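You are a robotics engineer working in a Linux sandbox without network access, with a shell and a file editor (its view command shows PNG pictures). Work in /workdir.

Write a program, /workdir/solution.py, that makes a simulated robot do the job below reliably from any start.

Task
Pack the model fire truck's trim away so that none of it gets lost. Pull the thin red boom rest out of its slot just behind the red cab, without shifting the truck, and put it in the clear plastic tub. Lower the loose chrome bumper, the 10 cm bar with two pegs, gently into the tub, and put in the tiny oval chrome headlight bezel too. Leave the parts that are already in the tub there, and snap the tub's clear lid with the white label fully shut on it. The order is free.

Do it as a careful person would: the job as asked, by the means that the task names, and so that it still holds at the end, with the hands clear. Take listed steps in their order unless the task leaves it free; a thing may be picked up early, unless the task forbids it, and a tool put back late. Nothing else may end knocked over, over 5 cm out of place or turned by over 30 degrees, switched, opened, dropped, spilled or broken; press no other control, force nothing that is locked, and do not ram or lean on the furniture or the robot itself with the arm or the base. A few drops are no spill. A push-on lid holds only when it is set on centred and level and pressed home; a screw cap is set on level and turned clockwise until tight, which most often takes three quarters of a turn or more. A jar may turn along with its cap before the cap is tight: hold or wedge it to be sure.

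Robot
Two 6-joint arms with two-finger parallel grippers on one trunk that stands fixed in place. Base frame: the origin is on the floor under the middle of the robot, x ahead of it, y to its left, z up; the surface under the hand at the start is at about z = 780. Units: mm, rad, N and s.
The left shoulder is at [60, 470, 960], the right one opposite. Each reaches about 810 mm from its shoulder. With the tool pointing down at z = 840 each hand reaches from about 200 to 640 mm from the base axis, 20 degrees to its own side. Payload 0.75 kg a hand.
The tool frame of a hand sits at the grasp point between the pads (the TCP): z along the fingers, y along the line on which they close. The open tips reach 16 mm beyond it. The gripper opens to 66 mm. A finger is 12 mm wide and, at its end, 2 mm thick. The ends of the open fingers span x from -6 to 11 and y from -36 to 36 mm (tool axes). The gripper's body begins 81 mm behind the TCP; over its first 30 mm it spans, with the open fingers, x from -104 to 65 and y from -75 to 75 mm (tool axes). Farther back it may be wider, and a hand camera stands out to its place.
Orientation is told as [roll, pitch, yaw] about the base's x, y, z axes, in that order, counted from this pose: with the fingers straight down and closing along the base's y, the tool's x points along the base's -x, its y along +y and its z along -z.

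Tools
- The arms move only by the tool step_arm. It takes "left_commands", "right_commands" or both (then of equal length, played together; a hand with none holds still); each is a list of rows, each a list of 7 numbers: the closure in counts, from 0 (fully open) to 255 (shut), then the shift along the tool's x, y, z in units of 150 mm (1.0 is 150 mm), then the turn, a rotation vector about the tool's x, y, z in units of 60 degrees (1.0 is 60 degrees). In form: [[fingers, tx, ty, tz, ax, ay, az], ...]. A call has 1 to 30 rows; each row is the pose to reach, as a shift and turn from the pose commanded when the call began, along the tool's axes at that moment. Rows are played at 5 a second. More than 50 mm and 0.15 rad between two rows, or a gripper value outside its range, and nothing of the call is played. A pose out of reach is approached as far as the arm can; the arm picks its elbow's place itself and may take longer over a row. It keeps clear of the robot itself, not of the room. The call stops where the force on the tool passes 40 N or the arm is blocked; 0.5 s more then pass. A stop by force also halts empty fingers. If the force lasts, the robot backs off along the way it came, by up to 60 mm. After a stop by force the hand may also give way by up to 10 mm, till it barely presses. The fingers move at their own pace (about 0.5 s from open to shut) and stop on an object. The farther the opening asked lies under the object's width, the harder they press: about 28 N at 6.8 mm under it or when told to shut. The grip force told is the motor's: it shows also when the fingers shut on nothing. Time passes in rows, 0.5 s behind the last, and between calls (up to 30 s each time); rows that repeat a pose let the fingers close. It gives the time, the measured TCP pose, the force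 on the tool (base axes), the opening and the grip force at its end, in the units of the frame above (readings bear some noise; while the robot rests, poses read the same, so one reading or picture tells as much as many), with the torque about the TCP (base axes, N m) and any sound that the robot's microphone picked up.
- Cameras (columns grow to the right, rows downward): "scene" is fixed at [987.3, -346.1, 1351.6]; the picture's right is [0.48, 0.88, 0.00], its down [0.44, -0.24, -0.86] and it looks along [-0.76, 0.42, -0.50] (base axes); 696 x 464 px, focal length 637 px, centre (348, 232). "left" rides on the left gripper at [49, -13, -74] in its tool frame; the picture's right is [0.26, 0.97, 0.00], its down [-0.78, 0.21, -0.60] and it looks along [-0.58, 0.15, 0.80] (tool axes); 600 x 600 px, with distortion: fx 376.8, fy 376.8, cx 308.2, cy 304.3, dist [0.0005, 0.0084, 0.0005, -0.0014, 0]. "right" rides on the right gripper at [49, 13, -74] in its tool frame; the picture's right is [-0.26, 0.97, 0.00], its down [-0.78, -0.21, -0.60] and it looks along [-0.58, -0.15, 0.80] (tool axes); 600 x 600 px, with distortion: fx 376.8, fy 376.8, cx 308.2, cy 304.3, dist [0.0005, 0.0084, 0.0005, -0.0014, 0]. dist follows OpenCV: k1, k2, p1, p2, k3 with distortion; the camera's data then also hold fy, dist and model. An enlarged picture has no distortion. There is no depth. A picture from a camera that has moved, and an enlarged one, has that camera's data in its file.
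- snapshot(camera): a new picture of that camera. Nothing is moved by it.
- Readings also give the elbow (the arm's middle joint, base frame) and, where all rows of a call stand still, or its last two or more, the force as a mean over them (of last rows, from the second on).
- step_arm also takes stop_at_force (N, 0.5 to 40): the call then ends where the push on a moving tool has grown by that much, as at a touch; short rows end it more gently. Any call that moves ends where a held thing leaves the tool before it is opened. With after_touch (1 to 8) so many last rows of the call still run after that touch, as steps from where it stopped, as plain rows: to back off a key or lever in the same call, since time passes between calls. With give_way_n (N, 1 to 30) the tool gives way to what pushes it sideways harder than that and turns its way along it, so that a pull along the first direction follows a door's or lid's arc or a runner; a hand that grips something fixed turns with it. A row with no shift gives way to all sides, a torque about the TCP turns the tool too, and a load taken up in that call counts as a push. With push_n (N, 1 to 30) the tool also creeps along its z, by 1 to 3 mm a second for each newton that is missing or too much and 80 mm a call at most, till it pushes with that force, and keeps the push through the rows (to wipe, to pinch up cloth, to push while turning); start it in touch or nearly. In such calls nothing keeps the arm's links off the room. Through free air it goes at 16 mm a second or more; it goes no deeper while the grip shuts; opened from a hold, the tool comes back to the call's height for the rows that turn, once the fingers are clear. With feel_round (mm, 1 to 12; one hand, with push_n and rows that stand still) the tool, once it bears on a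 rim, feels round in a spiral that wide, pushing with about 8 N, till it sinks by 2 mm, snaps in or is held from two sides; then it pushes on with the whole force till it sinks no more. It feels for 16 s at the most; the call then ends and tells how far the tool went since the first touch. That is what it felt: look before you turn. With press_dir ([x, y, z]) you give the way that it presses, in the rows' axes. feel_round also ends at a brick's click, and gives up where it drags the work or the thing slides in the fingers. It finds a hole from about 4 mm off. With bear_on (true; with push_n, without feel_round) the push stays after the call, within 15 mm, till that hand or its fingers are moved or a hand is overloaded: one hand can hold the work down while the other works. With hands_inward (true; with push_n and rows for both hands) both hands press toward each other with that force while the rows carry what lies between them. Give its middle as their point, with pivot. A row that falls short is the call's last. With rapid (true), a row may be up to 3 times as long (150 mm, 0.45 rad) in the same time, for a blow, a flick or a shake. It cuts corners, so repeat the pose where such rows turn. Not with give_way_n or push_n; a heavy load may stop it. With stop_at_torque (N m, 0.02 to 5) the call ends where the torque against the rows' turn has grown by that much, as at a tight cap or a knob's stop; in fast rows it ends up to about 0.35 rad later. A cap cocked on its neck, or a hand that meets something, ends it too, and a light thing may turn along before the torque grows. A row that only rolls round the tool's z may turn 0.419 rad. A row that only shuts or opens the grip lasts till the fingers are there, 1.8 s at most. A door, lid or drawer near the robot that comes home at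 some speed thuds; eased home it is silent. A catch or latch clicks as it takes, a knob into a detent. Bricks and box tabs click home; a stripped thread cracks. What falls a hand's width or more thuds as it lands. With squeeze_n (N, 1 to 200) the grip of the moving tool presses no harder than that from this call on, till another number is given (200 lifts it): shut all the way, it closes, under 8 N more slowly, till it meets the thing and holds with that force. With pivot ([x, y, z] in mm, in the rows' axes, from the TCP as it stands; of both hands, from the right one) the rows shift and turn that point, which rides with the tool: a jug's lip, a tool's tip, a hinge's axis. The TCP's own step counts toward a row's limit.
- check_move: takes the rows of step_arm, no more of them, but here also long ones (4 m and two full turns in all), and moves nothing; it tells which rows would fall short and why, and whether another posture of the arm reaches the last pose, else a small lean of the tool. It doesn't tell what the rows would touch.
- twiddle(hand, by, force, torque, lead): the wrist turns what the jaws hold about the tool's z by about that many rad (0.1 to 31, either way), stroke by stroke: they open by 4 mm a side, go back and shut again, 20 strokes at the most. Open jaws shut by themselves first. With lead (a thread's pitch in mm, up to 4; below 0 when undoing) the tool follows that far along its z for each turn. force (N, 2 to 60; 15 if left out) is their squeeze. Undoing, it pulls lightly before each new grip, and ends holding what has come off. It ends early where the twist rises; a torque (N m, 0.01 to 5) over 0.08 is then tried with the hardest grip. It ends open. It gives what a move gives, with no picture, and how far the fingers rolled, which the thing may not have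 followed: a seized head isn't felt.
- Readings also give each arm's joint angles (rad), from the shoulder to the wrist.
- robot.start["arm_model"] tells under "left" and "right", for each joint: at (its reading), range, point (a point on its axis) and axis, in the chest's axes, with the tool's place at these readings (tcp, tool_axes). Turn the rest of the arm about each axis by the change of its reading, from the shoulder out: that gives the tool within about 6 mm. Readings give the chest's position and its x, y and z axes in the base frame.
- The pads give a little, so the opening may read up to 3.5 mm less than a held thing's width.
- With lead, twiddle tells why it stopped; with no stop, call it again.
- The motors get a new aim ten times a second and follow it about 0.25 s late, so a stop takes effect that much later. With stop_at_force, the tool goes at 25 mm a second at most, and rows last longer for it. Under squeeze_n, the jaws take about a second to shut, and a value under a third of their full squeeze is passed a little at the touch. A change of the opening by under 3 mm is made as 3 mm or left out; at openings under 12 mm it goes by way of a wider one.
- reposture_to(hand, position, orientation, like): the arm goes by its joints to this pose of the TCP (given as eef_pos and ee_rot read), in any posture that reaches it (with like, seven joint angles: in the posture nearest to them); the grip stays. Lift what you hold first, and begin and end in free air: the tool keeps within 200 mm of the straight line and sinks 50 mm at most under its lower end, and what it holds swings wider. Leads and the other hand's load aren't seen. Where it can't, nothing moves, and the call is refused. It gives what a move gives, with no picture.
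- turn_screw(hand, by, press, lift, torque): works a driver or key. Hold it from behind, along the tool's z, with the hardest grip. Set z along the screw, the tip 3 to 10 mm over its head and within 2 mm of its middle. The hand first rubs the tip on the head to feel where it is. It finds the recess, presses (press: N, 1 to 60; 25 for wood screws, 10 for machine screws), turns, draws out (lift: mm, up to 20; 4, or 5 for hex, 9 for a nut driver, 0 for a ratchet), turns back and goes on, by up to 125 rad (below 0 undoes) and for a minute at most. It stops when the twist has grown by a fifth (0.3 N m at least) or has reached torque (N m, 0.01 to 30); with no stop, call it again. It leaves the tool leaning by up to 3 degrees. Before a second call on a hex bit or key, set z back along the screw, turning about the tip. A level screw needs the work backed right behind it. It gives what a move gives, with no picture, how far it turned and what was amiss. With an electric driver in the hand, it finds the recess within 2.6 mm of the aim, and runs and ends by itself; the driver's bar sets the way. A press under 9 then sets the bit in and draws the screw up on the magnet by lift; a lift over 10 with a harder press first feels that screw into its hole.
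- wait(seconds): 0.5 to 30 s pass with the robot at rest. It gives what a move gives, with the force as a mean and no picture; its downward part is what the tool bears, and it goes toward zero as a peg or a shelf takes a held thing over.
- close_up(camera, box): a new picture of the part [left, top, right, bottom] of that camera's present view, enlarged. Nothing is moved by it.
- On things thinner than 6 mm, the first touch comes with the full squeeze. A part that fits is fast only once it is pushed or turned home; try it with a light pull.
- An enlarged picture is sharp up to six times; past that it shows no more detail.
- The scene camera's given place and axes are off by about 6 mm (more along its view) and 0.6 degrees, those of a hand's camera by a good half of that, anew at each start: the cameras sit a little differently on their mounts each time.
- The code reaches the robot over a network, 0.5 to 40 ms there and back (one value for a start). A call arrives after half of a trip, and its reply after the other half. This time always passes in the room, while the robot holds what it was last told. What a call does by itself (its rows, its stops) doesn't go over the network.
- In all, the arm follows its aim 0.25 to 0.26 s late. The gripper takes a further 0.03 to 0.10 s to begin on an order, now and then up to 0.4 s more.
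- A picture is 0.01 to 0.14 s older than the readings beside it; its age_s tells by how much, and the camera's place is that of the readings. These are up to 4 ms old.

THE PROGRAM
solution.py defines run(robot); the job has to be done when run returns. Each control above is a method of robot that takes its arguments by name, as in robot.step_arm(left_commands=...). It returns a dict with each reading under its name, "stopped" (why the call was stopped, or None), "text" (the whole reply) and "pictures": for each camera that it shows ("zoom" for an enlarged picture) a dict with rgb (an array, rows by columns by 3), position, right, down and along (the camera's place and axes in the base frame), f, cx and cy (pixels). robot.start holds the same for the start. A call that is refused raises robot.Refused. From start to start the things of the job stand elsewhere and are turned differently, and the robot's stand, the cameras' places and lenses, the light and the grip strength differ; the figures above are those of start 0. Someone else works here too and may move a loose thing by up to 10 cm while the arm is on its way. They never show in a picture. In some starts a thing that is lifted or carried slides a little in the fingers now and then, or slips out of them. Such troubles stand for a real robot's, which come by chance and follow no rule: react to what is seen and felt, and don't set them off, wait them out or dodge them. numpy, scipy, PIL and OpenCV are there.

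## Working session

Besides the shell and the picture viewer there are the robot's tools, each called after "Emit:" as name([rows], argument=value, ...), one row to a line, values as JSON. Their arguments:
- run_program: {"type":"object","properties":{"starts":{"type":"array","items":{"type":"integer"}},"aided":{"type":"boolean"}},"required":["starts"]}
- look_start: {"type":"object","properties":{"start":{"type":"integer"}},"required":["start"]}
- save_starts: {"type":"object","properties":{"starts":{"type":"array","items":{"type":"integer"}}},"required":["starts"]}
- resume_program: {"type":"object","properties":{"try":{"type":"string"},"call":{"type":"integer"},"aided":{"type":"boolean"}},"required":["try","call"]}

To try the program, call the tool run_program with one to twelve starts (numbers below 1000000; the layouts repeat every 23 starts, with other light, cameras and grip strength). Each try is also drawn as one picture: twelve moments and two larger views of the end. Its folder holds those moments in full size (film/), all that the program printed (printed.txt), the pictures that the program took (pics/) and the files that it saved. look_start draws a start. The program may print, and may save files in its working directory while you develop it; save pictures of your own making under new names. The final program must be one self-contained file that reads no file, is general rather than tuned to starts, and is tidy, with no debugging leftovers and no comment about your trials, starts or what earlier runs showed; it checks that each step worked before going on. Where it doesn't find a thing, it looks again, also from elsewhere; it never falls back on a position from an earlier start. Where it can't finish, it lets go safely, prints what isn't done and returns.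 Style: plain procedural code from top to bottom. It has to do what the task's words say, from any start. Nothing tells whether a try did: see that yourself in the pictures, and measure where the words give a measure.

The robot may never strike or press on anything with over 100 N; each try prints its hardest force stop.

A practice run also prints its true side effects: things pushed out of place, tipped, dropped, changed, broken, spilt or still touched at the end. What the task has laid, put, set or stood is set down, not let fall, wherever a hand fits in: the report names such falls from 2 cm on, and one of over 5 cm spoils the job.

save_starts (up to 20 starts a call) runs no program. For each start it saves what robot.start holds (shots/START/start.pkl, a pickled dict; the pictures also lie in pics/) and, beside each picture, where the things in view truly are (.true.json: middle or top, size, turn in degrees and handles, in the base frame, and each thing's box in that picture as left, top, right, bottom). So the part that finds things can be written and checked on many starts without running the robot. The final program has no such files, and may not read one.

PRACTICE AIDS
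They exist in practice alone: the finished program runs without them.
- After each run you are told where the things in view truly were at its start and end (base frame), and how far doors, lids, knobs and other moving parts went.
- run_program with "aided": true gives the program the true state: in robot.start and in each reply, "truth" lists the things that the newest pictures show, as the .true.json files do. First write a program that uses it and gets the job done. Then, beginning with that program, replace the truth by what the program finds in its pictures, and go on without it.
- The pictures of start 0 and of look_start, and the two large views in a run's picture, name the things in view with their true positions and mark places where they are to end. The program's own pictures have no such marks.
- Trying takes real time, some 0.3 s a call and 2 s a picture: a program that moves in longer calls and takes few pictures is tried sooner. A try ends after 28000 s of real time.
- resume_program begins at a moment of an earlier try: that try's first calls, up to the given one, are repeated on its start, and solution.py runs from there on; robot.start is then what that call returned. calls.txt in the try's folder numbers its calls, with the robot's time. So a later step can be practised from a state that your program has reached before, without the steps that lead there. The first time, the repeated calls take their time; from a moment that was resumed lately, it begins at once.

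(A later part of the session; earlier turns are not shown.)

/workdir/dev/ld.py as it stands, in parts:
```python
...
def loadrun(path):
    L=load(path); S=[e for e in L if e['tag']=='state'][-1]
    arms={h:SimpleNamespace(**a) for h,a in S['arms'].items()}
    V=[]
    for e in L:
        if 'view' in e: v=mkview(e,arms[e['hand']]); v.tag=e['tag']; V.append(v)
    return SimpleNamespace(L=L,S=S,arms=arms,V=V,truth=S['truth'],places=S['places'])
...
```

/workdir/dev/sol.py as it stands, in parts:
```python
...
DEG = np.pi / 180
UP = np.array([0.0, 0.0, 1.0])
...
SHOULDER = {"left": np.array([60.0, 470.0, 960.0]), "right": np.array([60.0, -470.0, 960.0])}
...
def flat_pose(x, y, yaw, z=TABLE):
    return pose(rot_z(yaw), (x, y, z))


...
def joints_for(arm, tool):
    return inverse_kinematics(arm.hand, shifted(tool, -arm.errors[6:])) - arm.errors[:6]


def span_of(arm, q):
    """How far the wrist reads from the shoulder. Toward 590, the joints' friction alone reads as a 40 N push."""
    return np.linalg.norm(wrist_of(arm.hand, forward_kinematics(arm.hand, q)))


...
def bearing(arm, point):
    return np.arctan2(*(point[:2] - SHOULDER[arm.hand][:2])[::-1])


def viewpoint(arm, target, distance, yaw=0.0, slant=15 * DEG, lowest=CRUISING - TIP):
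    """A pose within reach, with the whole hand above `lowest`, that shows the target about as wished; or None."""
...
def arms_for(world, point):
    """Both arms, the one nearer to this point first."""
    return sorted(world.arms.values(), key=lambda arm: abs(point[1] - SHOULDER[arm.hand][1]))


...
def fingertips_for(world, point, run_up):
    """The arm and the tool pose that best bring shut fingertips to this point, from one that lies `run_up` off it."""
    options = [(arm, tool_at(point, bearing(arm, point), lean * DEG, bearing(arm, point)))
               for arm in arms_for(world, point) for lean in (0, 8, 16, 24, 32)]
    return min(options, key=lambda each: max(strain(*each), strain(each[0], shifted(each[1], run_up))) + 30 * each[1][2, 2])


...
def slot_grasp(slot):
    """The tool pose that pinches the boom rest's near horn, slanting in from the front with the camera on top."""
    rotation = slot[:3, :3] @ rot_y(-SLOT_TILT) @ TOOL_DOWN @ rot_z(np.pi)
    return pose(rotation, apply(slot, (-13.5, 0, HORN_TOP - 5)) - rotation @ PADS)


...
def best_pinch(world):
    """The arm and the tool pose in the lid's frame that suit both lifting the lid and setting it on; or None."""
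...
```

View /workdir/runs/033_start56/film.png

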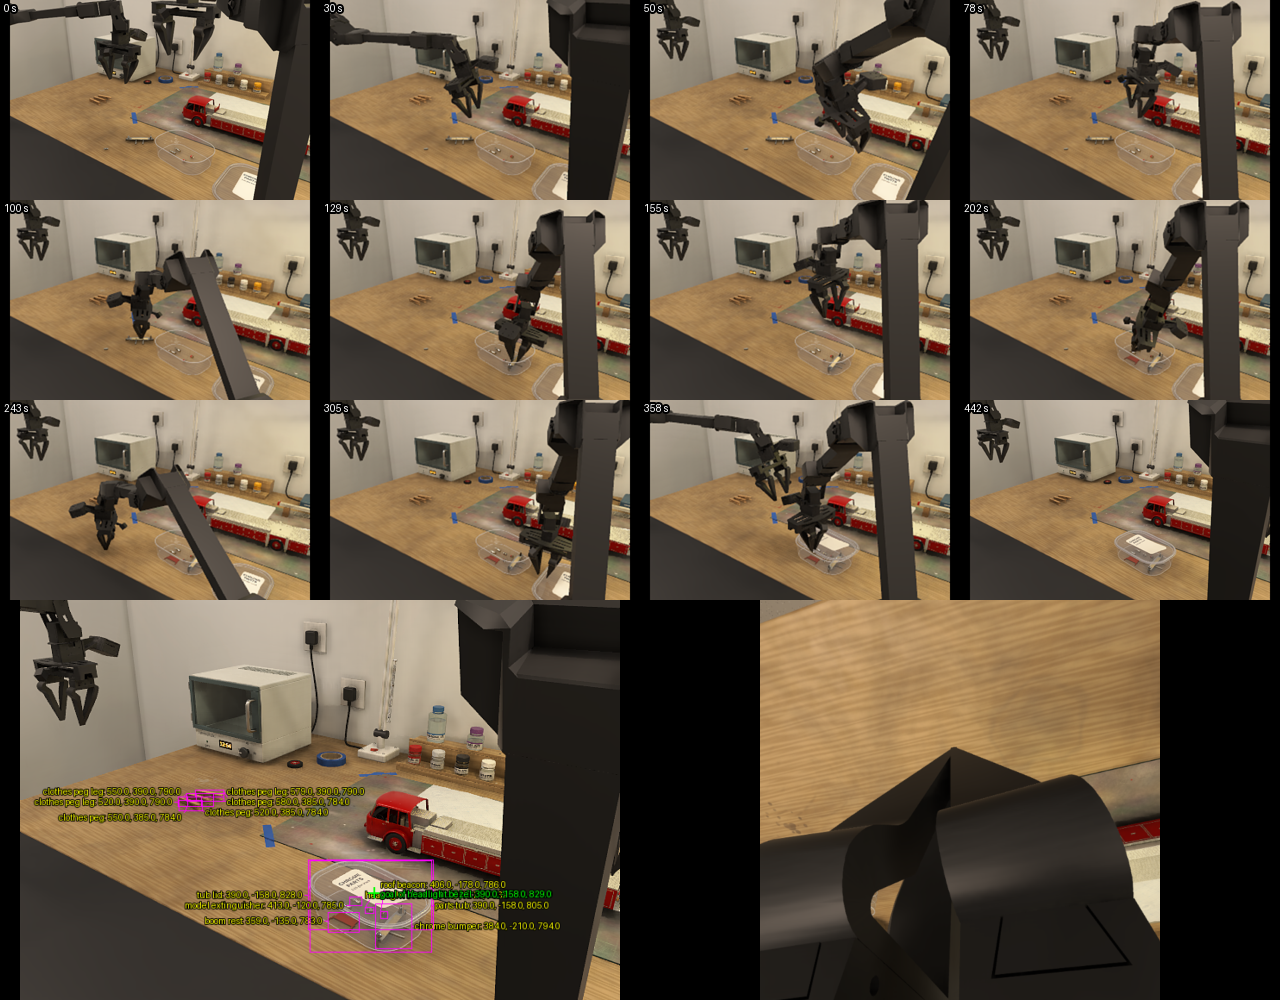

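```bash
cd /workdir; sed -n 9,36p runs/033_start48/trace.txt | cut -c1-200; grep -n -A22 "grip_lid  -> right" runs/033_start61/trace.txt | cut -c1-190 | head -40
```

```text
  51   109s inspect_tub  -> True ('[ 1.2 12.9 -0.2]', 973, None)
  51   109s   likely_places  (view view view view) bumper -> (<358.5 216.7 780.0 y88.9 t0.0>) 
  51   109s    best_grasp  bumper <358.5 216.7 780.0 y88.9 t0.0> -> left c6.9 w15 <358.4 213.7 798.0 y88.9 t0.0> [ 0.6 -0.3 -0.8] 
  53   122s       TRUTH chrome bumper [317.0, 273.0, 792.0] 177.0 0
  53   122s    confirm  view bumper [358.5 216.7 780. ] (110 110) -> None 
  53   122s   grip_lying  bumper <358.5 216.7 780.0 y88.9 t0.0> -> None 
  56   128s       TRUTH chrome bumper [304.0, 297.0, 792.0] 177.0 0
  67   144s   survey  0.00 370.00 -> None 
  67   144s   likely_places  (view view view view) bumper -> (<316.5 296.8 780.0 y88.9 t0.0>) 
  67   144s    best_grasp  bumper <316.5 296.8 780.0 y88.9 t0.0> -> left c6.9 w15 <316.4 293.8 798.0 y88.9 t0.0> [ 0.6 -0.2 -0.8] 
  71   162s     match_closely view bumper <314.5 296.3 780.0 y88.9 t0.0> -> (0.56 <315.4 295.2 780.0 y86.6 t0.0>) 
  71   162s    confirm  view bumper [316.5 296.8 780. ] (110 110) -> <315.4 295.2 780.0 y86.6 t0.0> 
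  77   171s    arrive left <315.2 292.2 799.5 y86.6 t0.0> [ 0.6 -0.2 -0.8] -> True off [-0.1  0.6  0.2] F [-9.  4.  6.]
  79   174s    take left bumper <315.4 295.2 780.0 y86.6 t0.0> 14.60 -> True tip [317.3 294.3 782.5] open 13.9 F [-2.  2.  6.]
  79   174s   grip_lying  bumper <316.5 296.8 780.0 y88.9 t0.0> -> left 
  79   174s  pick  bumper -> left 
  80   177s   lift_clear  left -> True 
  81   177s        TRUTH chrome bumper [306.0, 297.0, 806.0] 177.0 1
  81   177s    tub_off_from_afar  -> [ 1.1 13.   0. ] 
  81   177s   tub_in_place  -> True 
  88   190s   arrive left <414.1 -10.7 804.1 y38.6 t8.0> [-0. -0. -1.] -> False off [ 0.6 -1.7  2.4] F [-13.  17.   2.]
  89   190s        TRUTH chrome bumper [412.0, 2.0, 794.0] 129.0 7
  89   190s    tub_off_from_afar  -> [ 1.2 13.1  0. ] 
  89   190s   tub_in_place  -> True 
  93   196s   let_go left 20.90 -> None tip [417.4  -8.8 851.5] open 21.1 F [ 1. -1. -9.]
  93   196s  stow  left -> True 
  96   201s       TRUTH chrome bumper [413.0, 0.0, 794.0] 129.0 0
  96   201s    refit_ring  view tub -> True <404.5 36.6 780.1 y98.6 t0.0>
84: 173   323s  grip_lid  -> right 
85- 176   330s   carry_lid  right -> True 
86- 178   334s      TRUTH tub lid [384.0, 80.0, 857.0] -91.0 0
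87- 178   334s   see_lid view <382.2 79.6 853.3 y-0.2 t0.3> -> <383.2 82.6 854.0 y-0.5 t0.3> <3.7 2.8 74.5 y-0.5 t0.3>
88- 178   334s   refit_ring  view tub -> True <379.4 79.9 780.3 y-0.0 t0.0>
89- 179   336s       !! stopped stopped in row 4 (right hand): the held thing left the tool; the commanded pose is now the measured one []
90- 179   336s   arrive right <377.9 16.8 849.1 y-179.8 t15.3> -> False off [  7.9  20.2 -22.2] F [-3. -5. -0.]
91- 180   336s      TRUTH boom rest [358.0, 50.0, 783.0] 146.0 90
92- 180   336s      TRUTH tub lid [372.0, 64.0, 833.0] -91.0 0
93- 180   336s  set_lid_on  right -> False 
94- 183   343s   refit_ring  view lid -> True <371.7 65.0 830.6 y-0.7 t0.4>
95- 183   343s  find_ring  left lid -> view 
96- 183   343s   best_pinch  -> (left <3.0 61.5 18.0 y180.0 t0.0>) 
97- 191   356s   arrive left <375.4 127.3 847.6 y179.3 t0.3> -> True off [ 0.4 -0.   0.5] F [-10.  10.   3.]
98- 192   358s   take left lid <371.6 65.7 829.9 y-0.7 t0.3> 7.60 -> True tip [372.9 126.1 831.4] open 7.7 F [-11.  12.   1.]
99- 192   358s  grip_lid  -> left 
100- 195   364s   carry_lid  left -> True 
101- 198   370s      TRUTH boom rest [358.0, 50.0, 783.0] 107.0 90
102- 198   370s      TRUTH tub lid [379.0, 77.0, 856.0] -90.0 0
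103- 198   370s   see_lid view <379.3 80.4 852.0 y-0.2 t0.3> -> <378.3 78.2 853.2 y-0.2 t0.5> <-1.0 -1.7 72.9 y-0.2 t0.5>
104- 198   370s   refit_ring  view tub -> True <379.1 80.5 780.4 y0.1 t0.0>
105- 203   377s   arrive left <383.6 143.3 846.1 y180.0 t0.7> -> True off [-0.4 -0.1 -0.1] F [-12.  11.   4.]
106- 204   377s      TRUTH boom rest [358.0, 50.0, 783.0] 98.0 90
```

```bash
cd /workdir; grep -B3 -H "left the tool" runs/0[23]*/trace.txt | grep -E "left the tool|take|lift_clear|tub_in_place|carry_lid|refit" | cut -c6-130 | tail -50; cat > dev/t37.py <<'E'
from ld import *
R=loadrun('033_start49')
for a in R.arms.values(): a.errors=np.zeros(9); a.load=None
taken=[e for e in R.L if e['tag']=='taken'][0]['taken']
rng=np.random.default_rng(0)
for sh in (-300,-250,-200,-150,-100,-50,0,50,100,150,200,250):
  res=[]
  for k in range(4):
    w=SimpleNamespace(arms=R.arms,places=dict(tub=flat_pose(rng.uniform(360,420),rng.uniform(10,50)+sh,rng.uniform(-3,3)),lid=flat_pose(380,-150+sh,0)),truck=flat_pose(638,53+sh,0),taken=taken)
    n=[]
    for arm in w.arms.values():
        c=0
        for turn, slant, distance in ((-110, 10, 240), (-50, 42, 270), (0, 5, 240), (50, 42, 270), (110, 10, 240)):
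            nearest = min(w.places, key=lambda name: abs(w.places[name][1, 3] - SHOULDER[arm.hand][1]))
            target = w.places[nearest if slant > 20 or turn == 0 else "tub"][:3, 3]
            c+= viewpoint(arm, target + 15 * UP, distance, bearing(arm, target) + turn * DEG, slant * DEG) is not None
        t=viewpoint(arm, w.places["tub"][:3, 3] + 30 * UP, 310, -np.sign(SHOULDER[arm.hand][1]) * 80 * DEG, 45 * DEG)
        n.append('%s%d%s'%(arm.hand[0],c,'w' if t is not None else '-'))
    p=best_pinch(w); arm=arms_for(w,w.truck[:3,3])[0]
    a,t=fingertips_for(w,w.places['tub'][:3,3]+46*UP,30*UP)
    res.append('%s lid:%s press:%.0f'%(''.join(n),p and p[0].hand[0],span_of(a,joints_for(a,t))))
  print(sh,'slot %.0f'%span_of(arm,joints_for(arm,slot_grasp(w.truck))),' | '.join(res))
E
cd dev; python3 t37.py
```

```text
022_start4/trace.txt: 233   484s      !! stopped stopped in row 21 (left hand): the held thing left the tool; the commanded p
022_start4/trace.txt: 276   563s      !! stopped stopped in row 21 (left hand): the held thing left the tool; the commanded p
022_start5/trace.txt:  74   176s      !! stopped stopped in row 15 (left hand): the held thing left the tool; the commanded p
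022_start5/trace.txt: 108   250s      !! stopped stopped in row 11 (left hand): the held thing left the tool; the commanded p
022_start5/trace.txt- 233   491s   refit_ring  view tub -> True <380.1 31.3 780.5 y179.9 t0.0>
022_start5/trace.txt: 235   494s       !! stopped stopped in row 5 (right hand): the held thing left the tool; the commanded 
027_start11/trace.txt- 193   371s   refit_ring  view tub -> True <385.4 28.1 780.4 y79.2 t0.0>
027_start11/trace.txt: 195   374s      !! stopped stopped in row 5 (right hand): the held thing left the tool; the commanded 
027_start11/trace.txt- 213   409s   refit_ring  view tub -> True <385.8 30.1 780.2 y79.3 t0.0>
027_start11/trace.txt: 215   414s      !! stopped stopped in row 15 (right hand): the held thing left the tool; the commanded
028_start13/trace.txt- 214   404s   take right lid <383.7 -152.9 780.1 y-0.3 t0.1> 7.60 -> True tip [ 402.1 -212.8  782.3] op
028_start13/trace.txt: 216   407s      !! stopped stopped in row 4 (right hand): the held thing left the tool; the commanded 
030_start16/trace.txt- 359   707s   refit_ring  view tub -> False <404.9 13.7 780.3 y171.1 t0.0>
030_start16/trace.txt: 360   710s       !! stopped stopped in row 6 (left hand): the held thing left the tool; the commanded 
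030_start16/trace.txt- 383   748s   refit_ring  view tub -> True <401.8 4.7 780.4 y170.2 t0.0>
030_start16/trace.txt: 385   752s      !! stopped stopped in row 9 (left hand): the held thing left the tool; the commanded p
031_start16/trace.txt- 408   735s   take right lid <385.1 -148.9 780.1 y0.5 t0.3> 7.60 -> True tip [ 387.1 -209.5  781.4] ope
031_start16/trace.txt: 410   739s       !! stopped stopped in row 7 (right hand): the held thing left the tool; the commanded
031_start16/trace.txt- 439   789s   take right lid <400.5 -17.6 830.1 y-6.2 t0.4> 7.60 -> True tip [394.6 -79.1 831.6] open 7
031_start16/trace.txt: 441   792s       !! stopped stopped in row 3 (right hand): the held thing left the tool; the commanded
031_start19/trace.txt- 401   752s   take right lid <370.7 -159.9 780.1 y-1.9 t0.3> 7.60 -> True tip [ 369.2 -219.6  781.9] op
031_start19/trace.txt: 403   756s       !! stopped stopped in row 6 (right hand): the held thing left the tool; the commanded
033_start61/trace.txt- 178   334s   refit_ring  view tub -> True <379.4 79.9 780.3 y-0.0 t0.0>
033_start61/trace.txt: 179   336s       !! stopped stopped in row 4 (right hand): the held thing left the tool; the commanded
-300 slot 465 l2wr5w lid:r press:400 | l2wr5w lid:r press:380 | l2wr5w lid:r press:407 | l2wr5w lid:r press:426
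-250 slot 491 l2wr5w lid:r press:432 | l2wr5w lid:r press:419 | l2wr5w lid:r press:414 | l2wr5w lid:r press:412
-200 slot 520 l4wr5w lid:r press:458 | l4wr5w lid:r press:482 | l4wr5w lid:r press:462 | l4wr5w lid:r press:467
-150 slot 553 l5wr5w lid:r press:502 | l5wr5w lid:r press:487 | l5wr5w lid:r press:490 | l5wr5w lid:r press:499
-100 slot 587 l5wr5w lid:r press:523 | l5wr5w lid:r press:530 | l5wr5w lid:r press:511 | l5wr5w lid:r press:531
-50 slot 605 l5wr5w lid:r press:554 | l5wr5w lid:r press:533 | l5wr5w lid:r press:541 | l5wr5w lid:r press:528
0 slot 583 l5wr5w lid:r press:543 | l5wr5w lid:r press:553 | l5wr5w lid:r press:547 | l5wr5w lid:r press:528
50 slot 548 l5wr5w lid:r press:510 | l5wr5w lid:r press:549 | l5wr5w lid:l press:524 | l5wr5w lid:l press:521
100 slot 516 l5wr5w lid:l press:456 | l5wr5w lid:l press:498 | l5wr5w lid:l press:485 | l5wr5w lid:l press:487
150 slot 487 l5wr5w lid:l press:424 | l5wr5w lid:l press:423 | l5wr5w lid:l press:461 | l5wr5w lid:l press:422
200 slot 462 l5wr3w lid:l press:413 | l5wr3w lid:l press:428 | l5wr3w lid:l press:444 | l5wr3w lid:l press:407
250 slot 440 l5wr3w lid:l press:407 | l5wr3w lid:l press:382 | l5wr3w lid:l press:418 | l5wr3w lid:l press:391
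```

```bash
cd /workdir; sed -n 20,62p runs/031_start15/trace.txt | cut -c1-170; echo; sed -n 20,44p runs/031_start16/trace.txt | cut -c1-170; grep -A28 "DROPPED boom" runs/031_start16/trace.txt | cut -c1-170
```

```text
  66   134s    tub_off_from_afar  -> None 
  66   134s   tub_in_place  -> True 
  69   140s      !! DROPPED bumper tip [430.4 171.  848. ] open 0.0 F [-3.  4.  2.]
  69   140s  stow  left -> False 
  72   145s      TRUTH chrome bumper [415.0, 217.0, 794.0] -119.0 120
  72   145s   likely_places  (view) bumper -> () 
  74   149s   likely_places  (view) bumper -> () 
  74   149s   stray_patch  view bumper -> <418.1 226.7 780.0 y150.2 t0.0> 
  78   162s   lay_flat  <418.1 226.7 780.0 y150.2 t0.0> -> None 
  81   168s      TRUTH chrome bumper [400.0, 171.0, 794.0] -78.0 120
  81   168s   likely_places  (view) bumper -> () 
  81   168s   stray_patch  view bumper -> <397.4 185.0 780.0 y-168.9 t0.0> 
  81   168s   lay_flat  <397.4 185.0 780.0 y-168.9 t0.0> -> None 
  83   172s   likely_places  (view) bumper -> () 
  96   191s   survey  0.00 370.00 -> None 
  96   191s   likely_places  (view view view view) bumper -> () 
 110   222s   survey  0.70 430.00 -> None 
 110   222s   likely_places  (view view view view) bumper -> () 
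 124   252s   survey  -0.70 320.00 -> None 
 124   252s   likely_places  (view view view view) bumper -> (<214.5 130.0 780.0 y88.9 t0.0>) 
 124   252s    best_grasp  bumper <214.5 130.0 780.0 y88.9 t0.0> -> left c4.3 w15 <214.4 127.0 798.0 y88.9 t0.0> [ 0.4 -0.5 -0.8] 
 128   269s    confirm  view bumper [214.5 130.  780. ] (110 110) -> None 
 128   269s   grip_lying  bumper <214.5 130.0 780.0 y88.9 t0.0> -> None 
 128   269s  pick  bumper -> None 
 130   273s    refit_ring  view tub -> True <379.4 81.3 779.8 y0.0 t0.0>
 130   273s   find_ring  left tub -> view 
 136   282s   tub_off_from_afar  -> [-2.8 -5.9  0.2] 
 136   282s  inspect_tub  -> True ('[-2.8 -5.9  0.2]', 1007, None)
 136   282s pack  bumper -> False 
 141   294s     match_closely view boom rest in its slot <634.7 105.2 780.0 y0.0 t0.0> -> (0.86 <635.2 105.5 780.0 y2.2 t0.0>) 
 141   294s    confirm  view boom rest in its slot [635.7 106.2 780. ] (90 130) arr -> <635.2 105.5 780.0 y2.2 t0.0> 
 152   310s    arrive left <607.9 104.4 871.7 y2.2 t47.0> [ 0.6  0.  -0.8] -> True off [1.3 0.6 0.3] F [-16.  14.   4.]
 153   312s    take left boom rest <635.1 107.0 849.8 y2.2 t90.0> 3.00 -> True tip [621.7 104.2 863.5] open 2.3 F [-7.  7.  4.]
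 153   312s   grip_in_slot  -> left 
 153   312s  pick  boom rest -> left 
 157   322s       !! DROPPED boom rest tip [520.2 102.6 902.4] open 0.0 F [ 8. -9. -5.]
 157   322s   lift_clear  left -> False 
 157   322s  stow  left -> False 
 160   326s       TRUTH boom rest [540.0, 100.0, 796.0] -89.0 0
 161   326s     match_closely view boom rest in its slot <545.2 102.5 780.0 y0.0 t0.0> -> (0.41 <536.9 102.4 780.0 y0.0 t0.0>) 
 162   326s     match_closely view boom rest in its slot <622.2 140.5 780.0 y5.0 t0.0> -> (0.48 <621.9 139.9 780.0 y2.8 t0.0>) 
 162   326s    confirm  view boom rest in its slot [635.2 105.5 780. ] (90 130) arr -> None 
 162   326s   grip_in_slot  -> None 

  64   133s    tub_off_from_afar  -> [-9.5 -3.1  0.1] 
  64   133s   tub_in_place  -> True 
  68   143s      !! DROPPED bumper tip [382.3 104.8 851.3] open 0.0 F [-6.  5.  2.]
  68   143s  stow  left -> False 
  71   149s      TRUTH chrome bumper [395.0, 113.0, 799.0] -15.0 90
  71   149s   likely_places  (view) bumper -> () 
  74   156s   likely_places  (view) bumper -> (<231.0 77.0 780.0 y97.8 t0.0> <391.5 95.0 780.0 y80.0 t0.0>) 
  74   156s    best_grasp  bumper <231.0 77.0 780.0 y97.8 t0.0> -> left c7.1 w15 <231.7 71.9 798.1 y97.8 t8.0> [ 0.4 -0.5 -0.8] 
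  77   167s    confirm  view bumper [231.  77. 780.] (110 110) -> None 
  77   167s   grip_lying  bumper <231.0 77.0 780.0 y97.8 t0.0> -> None 
  77   167s    best_grasp  bumper <391.5 95.0 780.0 y80.0 t0.0> -> left c10.4 w15 <391.8 96.6 799.6 y80.0 t16.0> [ 0.5 -0.4 -0.8] 
  80   173s     match_closely view bumper <398.5 114.0 780.0 y169.0 t0.0> -> (0.27 <398.2 112.5 780.0 y167.8 t0.0>) 
  80   173s    confirm  view bumper [391.5  95.  780. ] (110 110) -> None 
  80   173s   grip_lying  bumper <391.5 95.0 780.0 y80.0 t0.0> -> None 
  80   173s   stray_patch  view bumper -> <395.2 108.4 780.0 y165.4 t0.0> 
  80   173s   lay_flat  <395.2 108.4 780.0 y165.4 t0.0> -> None 
  82   177s   likely_places  (view) bumper -> () 
  82   177s   stray_patch  view bumper -> <397.2 110.3 780.0 y165.5 t0.0> 
  82   177s   lay_flat  <397.2 110.3 780.0 y165.5 t0.0> -> None 
  84   181s   likely_places  (view) bumper -> () 
  97   200s   survey  0.00 370.00 -> None 
  97   200s   likely_places  (view view view view) bumper -> (<361.5 108.2 780.0 y-93.2 t0.0>) 
  97   200s    best_grasp  bumper <361.5 108.2 780.0 y-93.2 t0.0> -> left c7.7 w15 <361.8 113.3 798.1 y-93.2 t8.0> [ 0.5 -0.4 -0.8] 
 101   218s     match_closely view bumper <359.5 100.2 780.0 y-102.1 t0.0> -> (0.27 <359.2 99.9 780.0 y-100.9 t0.0>) 
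 101   218s    confirm  view bumper [361.5 108.2 780. ] (110 110) -> None 
 162   346s      !! DROPPED boom rest tip [492.9  35.7 889. ] open 0.0 F [-2.  2. -4.]
 162   346s  stow  left -> False 
 166   357s       TRUTH boom rest [557.0, 21.0, 785.0] 12.0 90
 167   357s     match_closely view boom rest in its slot <658.4 94.5 780.0 y0.0 t0.0> -> (0.46 <621.9 93.5 780.0 y2.2 t0.0>) 
 167   357s    confirm  view boom rest in its slot [641.4  57.5 780. ] (90 130) arr -> None 
 167   357s   grip_in_slot  -> None 
 170   365s   likely_places  (view) boom rest -> () 
 172   367s   likely_places  (view) boom rest -> (<558.0 25.0 780.0 y-81.7 t0.0>) 
 172   367s    best_grasp  boom rest <558.0 25.0 780.0 y-81.7 t0.0> -> None 
 172   367s   grip_lying  boom rest <558.0 25.0 780.0 y-81.7 t0.0> -> None 
 172   367s   stray_patch  view boom rest -> <551.7 24.7 780.0 y104.1 t0.0> 
 172   367s   lay_flat  <551.7 24.7 780.0 y104.1 t0.0> -> None 
 174   371s   likely_places  (view) boom rest -> (<556.5 24.0 780.0 y-81.7 t0.0>) 
 174   371s    best_grasp  boom rest <556.5 24.0 780.0 y-81.7 t0.0> -> None 
 174   371s   grip_lying  boom rest <556.5 24.0 780.0 y-81.7 t0.0> -> None 
 174   371s   stray_patch  view boom rest -> <555.5 28.7 780.0 y102.4 t0.0> 
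 174   371s   lay_flat  <555.5 28.7 780.0 y102.4 t0.0> -> None 
 176   374s   likely_places  (view) boom rest -> () 
 189   392s   survey  0.00 370.00 -> None 
 189   392s   likely_places  (view view view view) boom rest -> (<558.0 23.3 780.0 y-81.7 t0.0>) 
 189   392s    best_grasp  boom rest <558.0 23.3 780.0 y-81.7 t0.0> -> None 
 189   392s   grip_lying  boom rest <558.0 23.3 780.0 y-81.7 t0.0> -> None 
 203   418s   survey  0.70 430.00 -> None 
 203   418s   likely_places  (view view view view) boom rest -> (<556.5 25.3 780.0 y-81.7 t0.0>) 
 203   418s    best_grasp  boom rest <556.5 25.3 780.0 y-81.7 t0.0> -> None 
 203   418s   grip_lying  boom rest <556.5 25.3 780.0 y-81.7 t0.0> -> None 
 217   442s   survey  -0.70 320.00 -> None 
 217   442s   likely_places  (view view view view) boom rest -> (<556.5 23.9 780.0 y-81.7 t0.0>) 
 217   442s    best_grasp  boom rest <556.5 23.9 780.0 y-81.7 t0.0> -> None 
```

```bash
cd /workdir; grep -n "squeeze" runs/022_start5/solution.py | head; grep -B6 -A2 "left the tool" runs/022_start5/trace.txt | cut -c1-170; grep -B6 "left the tool" runs/022_start4/trace.txt | cut -c1-170; grep -l "left the tool" runs/*/printed.txt | tr '\n' ' '
```

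```text
  68   156s     refit_ring  view tub -> True <380.4 31.0 779.9 y-179.9 t0.0>
  68   156s    find_ring  left tub -> view 
  72   163s    tub there? fit[1.  0.9] 0.91
  72   163s    tub there? fit[1. 1.] 0.95
  72   163s    tub there? fit[1. 1.] 0.87
  72   163s   inspect_tub  -> True (np.int64(1046), None)
  74   176s      !! stopped stopped in row 15 (left hand): the held thing left the tool; the commanded pose is now the measured one []
  74   176s  stow  left -> False 
  74   176s  put_back  left -> None 
--
 101   228s     refit_ring  view tub -> True <380.4 31.0 780.1 y-179.9 t0.0>
 101   228s    find_ring  left tub -> view 
 105   235s    tub there? fit[1.  0.9] 0.89
 105   235s    tub there? fit[1. 1.] 0.96
 105   235s    tub there? fit[1.  0.9] 0.87
 105   235s   inspect_tub  -> True (np.int64(1084), None)
 108   250s      !! stopped stopped in row 11 (left hand): the held thing left the tool; the commanded pose is now the measured one []
 108   250s  stow  left -> False 
 108   250s  put_back  left -> None 
--
 229   486s   see_lid view <380.5 -149.2 850.6 y0.1 t0.4> -> <382.4 -144.5 851.3 y-0.5 t0.4> <-2.1 175.9 70.9 y179.6 t0.4>
 229   486s   corners_off  -> arr [[1.8, -175.4, -1.2], [2.5, -175.4, -1.6], [1.8, -176.4, -0.5], [2.5, -176.4, -1.0]]
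 233   491s      TRUTH tub lid [383.0, 27.0, 855.0] -90.0 0
 233   491s   refit_ring  view tub -> True <380.1 31.3 780.5 y179.9 t0.0>
 233   491s   see_lid view <384.2 29.5 852.9 y0.0 t0.4> -> <382.7 28.7 852.2 y0.5 t0.3> <-2.6 2.5 71.8 y-179.5 t0.3>
 233   491s   corners_off  -> arr [[3.0, -3.2, -0.7], [2.1, -3.2, -0.4], [3.0, -1.9, -0.1], [2.1, -1.9, 0.2]]
 235   494s       !! stopped stopped in row 5 (right hand): the held thing left the tool; the commanded pose is now the measured one []
 235   494s   arrive right <383.6 -32.3 848.2 y179.9 t0.5> -> False off [  4.1  12.2 -18.7] F [-2. -3. -1.]
 236   494s      TRUTH boom rest [413.0, -3.0, 783.0] -98.0 90
 227   468s     refit_ring  view tub -> True <380.6 76.1 779.9 y-0.6 t0.0>
 227   468s    find_ring  left tub -> view 
 231   474s    tub there? fit[1.  0.8] 0.86
 231   474s    tub there? fit[1. 1.] 0.97
 231   474s    tub there? fit[0.9 1. ] 0.86
 231   474s   inspect_tub  -> True (np.int64(4558), None)
 233   484s      !! stopped stopped in row 21 (left hand): the held thing left the tool; the commanded pose is now the measured one []
--
 270   546s     refit_ring  view tub -> True <380.5 76.1 779.6 y-0.6 t0.0>
 270   546s    find_ring  left tub -> view 
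 274   552s    tub there? fit[1.  0.8] 0.87
 274   552s    tub there? fit[1.  0.9] 0.97
 274   552s    tub there? fit[0.9 1. ] 0.85
 274   552s   inspect_tub  -> True (np.int64(4505), None)
 276   563s      !! stopped stopped in row 21 (left hand): the held thing left the tool; the commanded pose is now the measured one []
runs/022_start4/printed.txt runs/022_start5/printed.txt runs/027_start11/printed.txt runs/028_start13/printed.txt runs/030_start16/printed.txt runs/031_start16/printed.txt runs/033_start61/printed.txt 
```

```bash
cd /workdir; awk 'length>120 {print FILENAME":"FNR": "$0}' src/*.py; python3 -m pyflakes --version 2>/dev/null; python3 -m pycodestyle --version 2>/dev/null
```

```text
src/40_move.py:63:         between = joints_for(arm, pose(np.c_[np.cross(across, pointing), across, pointing], start[:3, 3] + share * shift))
src/40_move.py:140:     heights = [apply(forward_kinematics(arm.hand, q + 1e-4 * turn), PADS)[2] for turn in np.vstack([np.zeros(6), np.eye(6)])]
src/40_move.py:157:     over = [drawn_in(arm, shifted(end, (height - end[2, 3]) * UP)) for end in (now, goal) if far and end[2, 3] < height - 5]
src/50_calib.py:34:     return SimpleNamespace(view=view, hand=view.arm.hand, name=name, seen=view.arm.mount @ inverse(view.camera) @ fit.pose,
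src/50_calib.py:60:             rows.append(s.weight @ (-frame[1, 2], frame[0, 2], wrap(yaw_of(frame) - yaw, np.pi), *(frame[:3, 3] - (x, y, TABLE))))
src/50_calib.py:80:                 other = solve_errors(sightings, [(s.name, int(s.name == name and i >= cut)) for i, s in enumerate(sightings)])
src/50_calib.py:147:                 tool = viewpoint(arm, target + 15 * UP, distance, bearing(arm, target) + (first_turn + turn) * DEG, slant * DEG)
src/60_parts.py:24:     for feature, weight in ((logs[..., 1], 0.8), (logs[..., 2] - logs[..., 0], 1.3), (logs[..., 0] - logs[..., 1], 1.0)):
src/60_parts.py:54:     "boom rest": look([mirrored([(18, -8.8), (18, 6), (21, 9), (21, 18.2), (18, 18.2), (17, 8.8)])], 3.0, redness, 360, 1.5, 0.6),
src/70_seek.py:100:     found = sorted((match for view in views for match in matches(view, name, np.r_[400, view.camera[1, 3], TABLE], half, count=8)),
src/75_plan.py:42:     return min(options, key=lambda each: max(strain(*each), strain(each[0], shifted(each[1], run_up))) + 30 * each[1][2, 2])
src/75_plan.py:85:     """A thing between the fingers: where it came from, its pose in the tool frame, its width and the opening that frees it."""
src/75_plan.py:86:     return SimpleNamespace(name=name, source=place, held=inverse(tool) @ place, width=width, release=max(width + 7, 13.0))
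src/75_plan.py:111:             room = np.minimum(room_round(cells, walls, by_walls @ rot_z(yaw).T), room_round(cells, free, by_parts @ rot_z(yaw).T))
src/80_parts.py:35:     for (far, arm), (rank, grip) in product(enumerate(arms_for(world, world.places["tub"][:3, 3])), enumerate(GRIPS[name])):
src/80_parts.py:49:     """Grips a part that lies on the table at about this place, after a last look. Gives the arm that holds it, or None."""
src/80_parts.py:52:         seen = plan and confirm(world, look_from(world, plan.arm, hover_over(plan.tool)), name, place[:3, 3], (110, 110))
src/80_parts.py:77:     """Looks along the boom rest from this far behind and above its grip. Gives the arm and the slot's pose, or None for it."""
src/80_parts.py:112:             if arrive(arm, tool, unit(0.6 * slot[:3, 0] - 0.8 * UP), tries=2) and take(arm, "boom rest", upright, PLATE):
src/80_parts.py:125:     """Raises the load a little, slowly, and takes it out from under the tub's rim. hull: points round it in its frame."""
src/80_parts.py:134:     """Lifts a part off the table, or draws it straight out of its slot and away from the truck. Tells whether it is still held."""
src/80_parts.py:188:     shown &= lying_free(world, grid) & (grid[..., 0] > 250) & (apply(inverse(world.truck), grid)[..., 0] < TRUCK_BOX[0, 0])
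src/85_lid.py:10: PINCHES = [(abs(along) / 18 + abs(lean) / 7, tool_at(np.array([along, side * LID_RIM, 2 + 5 * abs(np.sin(lean * DEG))]), yaw, lean * DEG))
src/85_lid.py:11:            for side in (1, -1) for along in (0, 18, -18, 36, -36) for lean in (0, 8, -8, 15, -15, 22, -22) for yaw in (0.0, np.pi)]
src/85_lid.py:17:     return min(((seat, strain(arm, shifted(seat, LID_LOOSE * UP) @ inverse(held))) for seat in seats), key=lambda each: each[1])
src/85_lid.py:30:                 cost += max(6 - clearance(world, np.vstack([apply(shifted(tool, -back * way), hand) for back in (0, 17, RUN_UP)])), 0) * 3
src/85_lid.py:155:     """Presses on the lid's middle with shut fingers, harder and harder, till it snaps. Tells whether it was heard to."""
src/85_lid.py:173:     """Centres the lid that lies on the tub and presses it home. Tells whether it was heard to snap and then lies level."""
src/90_main.py:29:     world = SimpleNamespace(robot=robot, arms={hand: new_arm(robot, hand) for hand in SHOULDER}, places={}, sightings=[],
```

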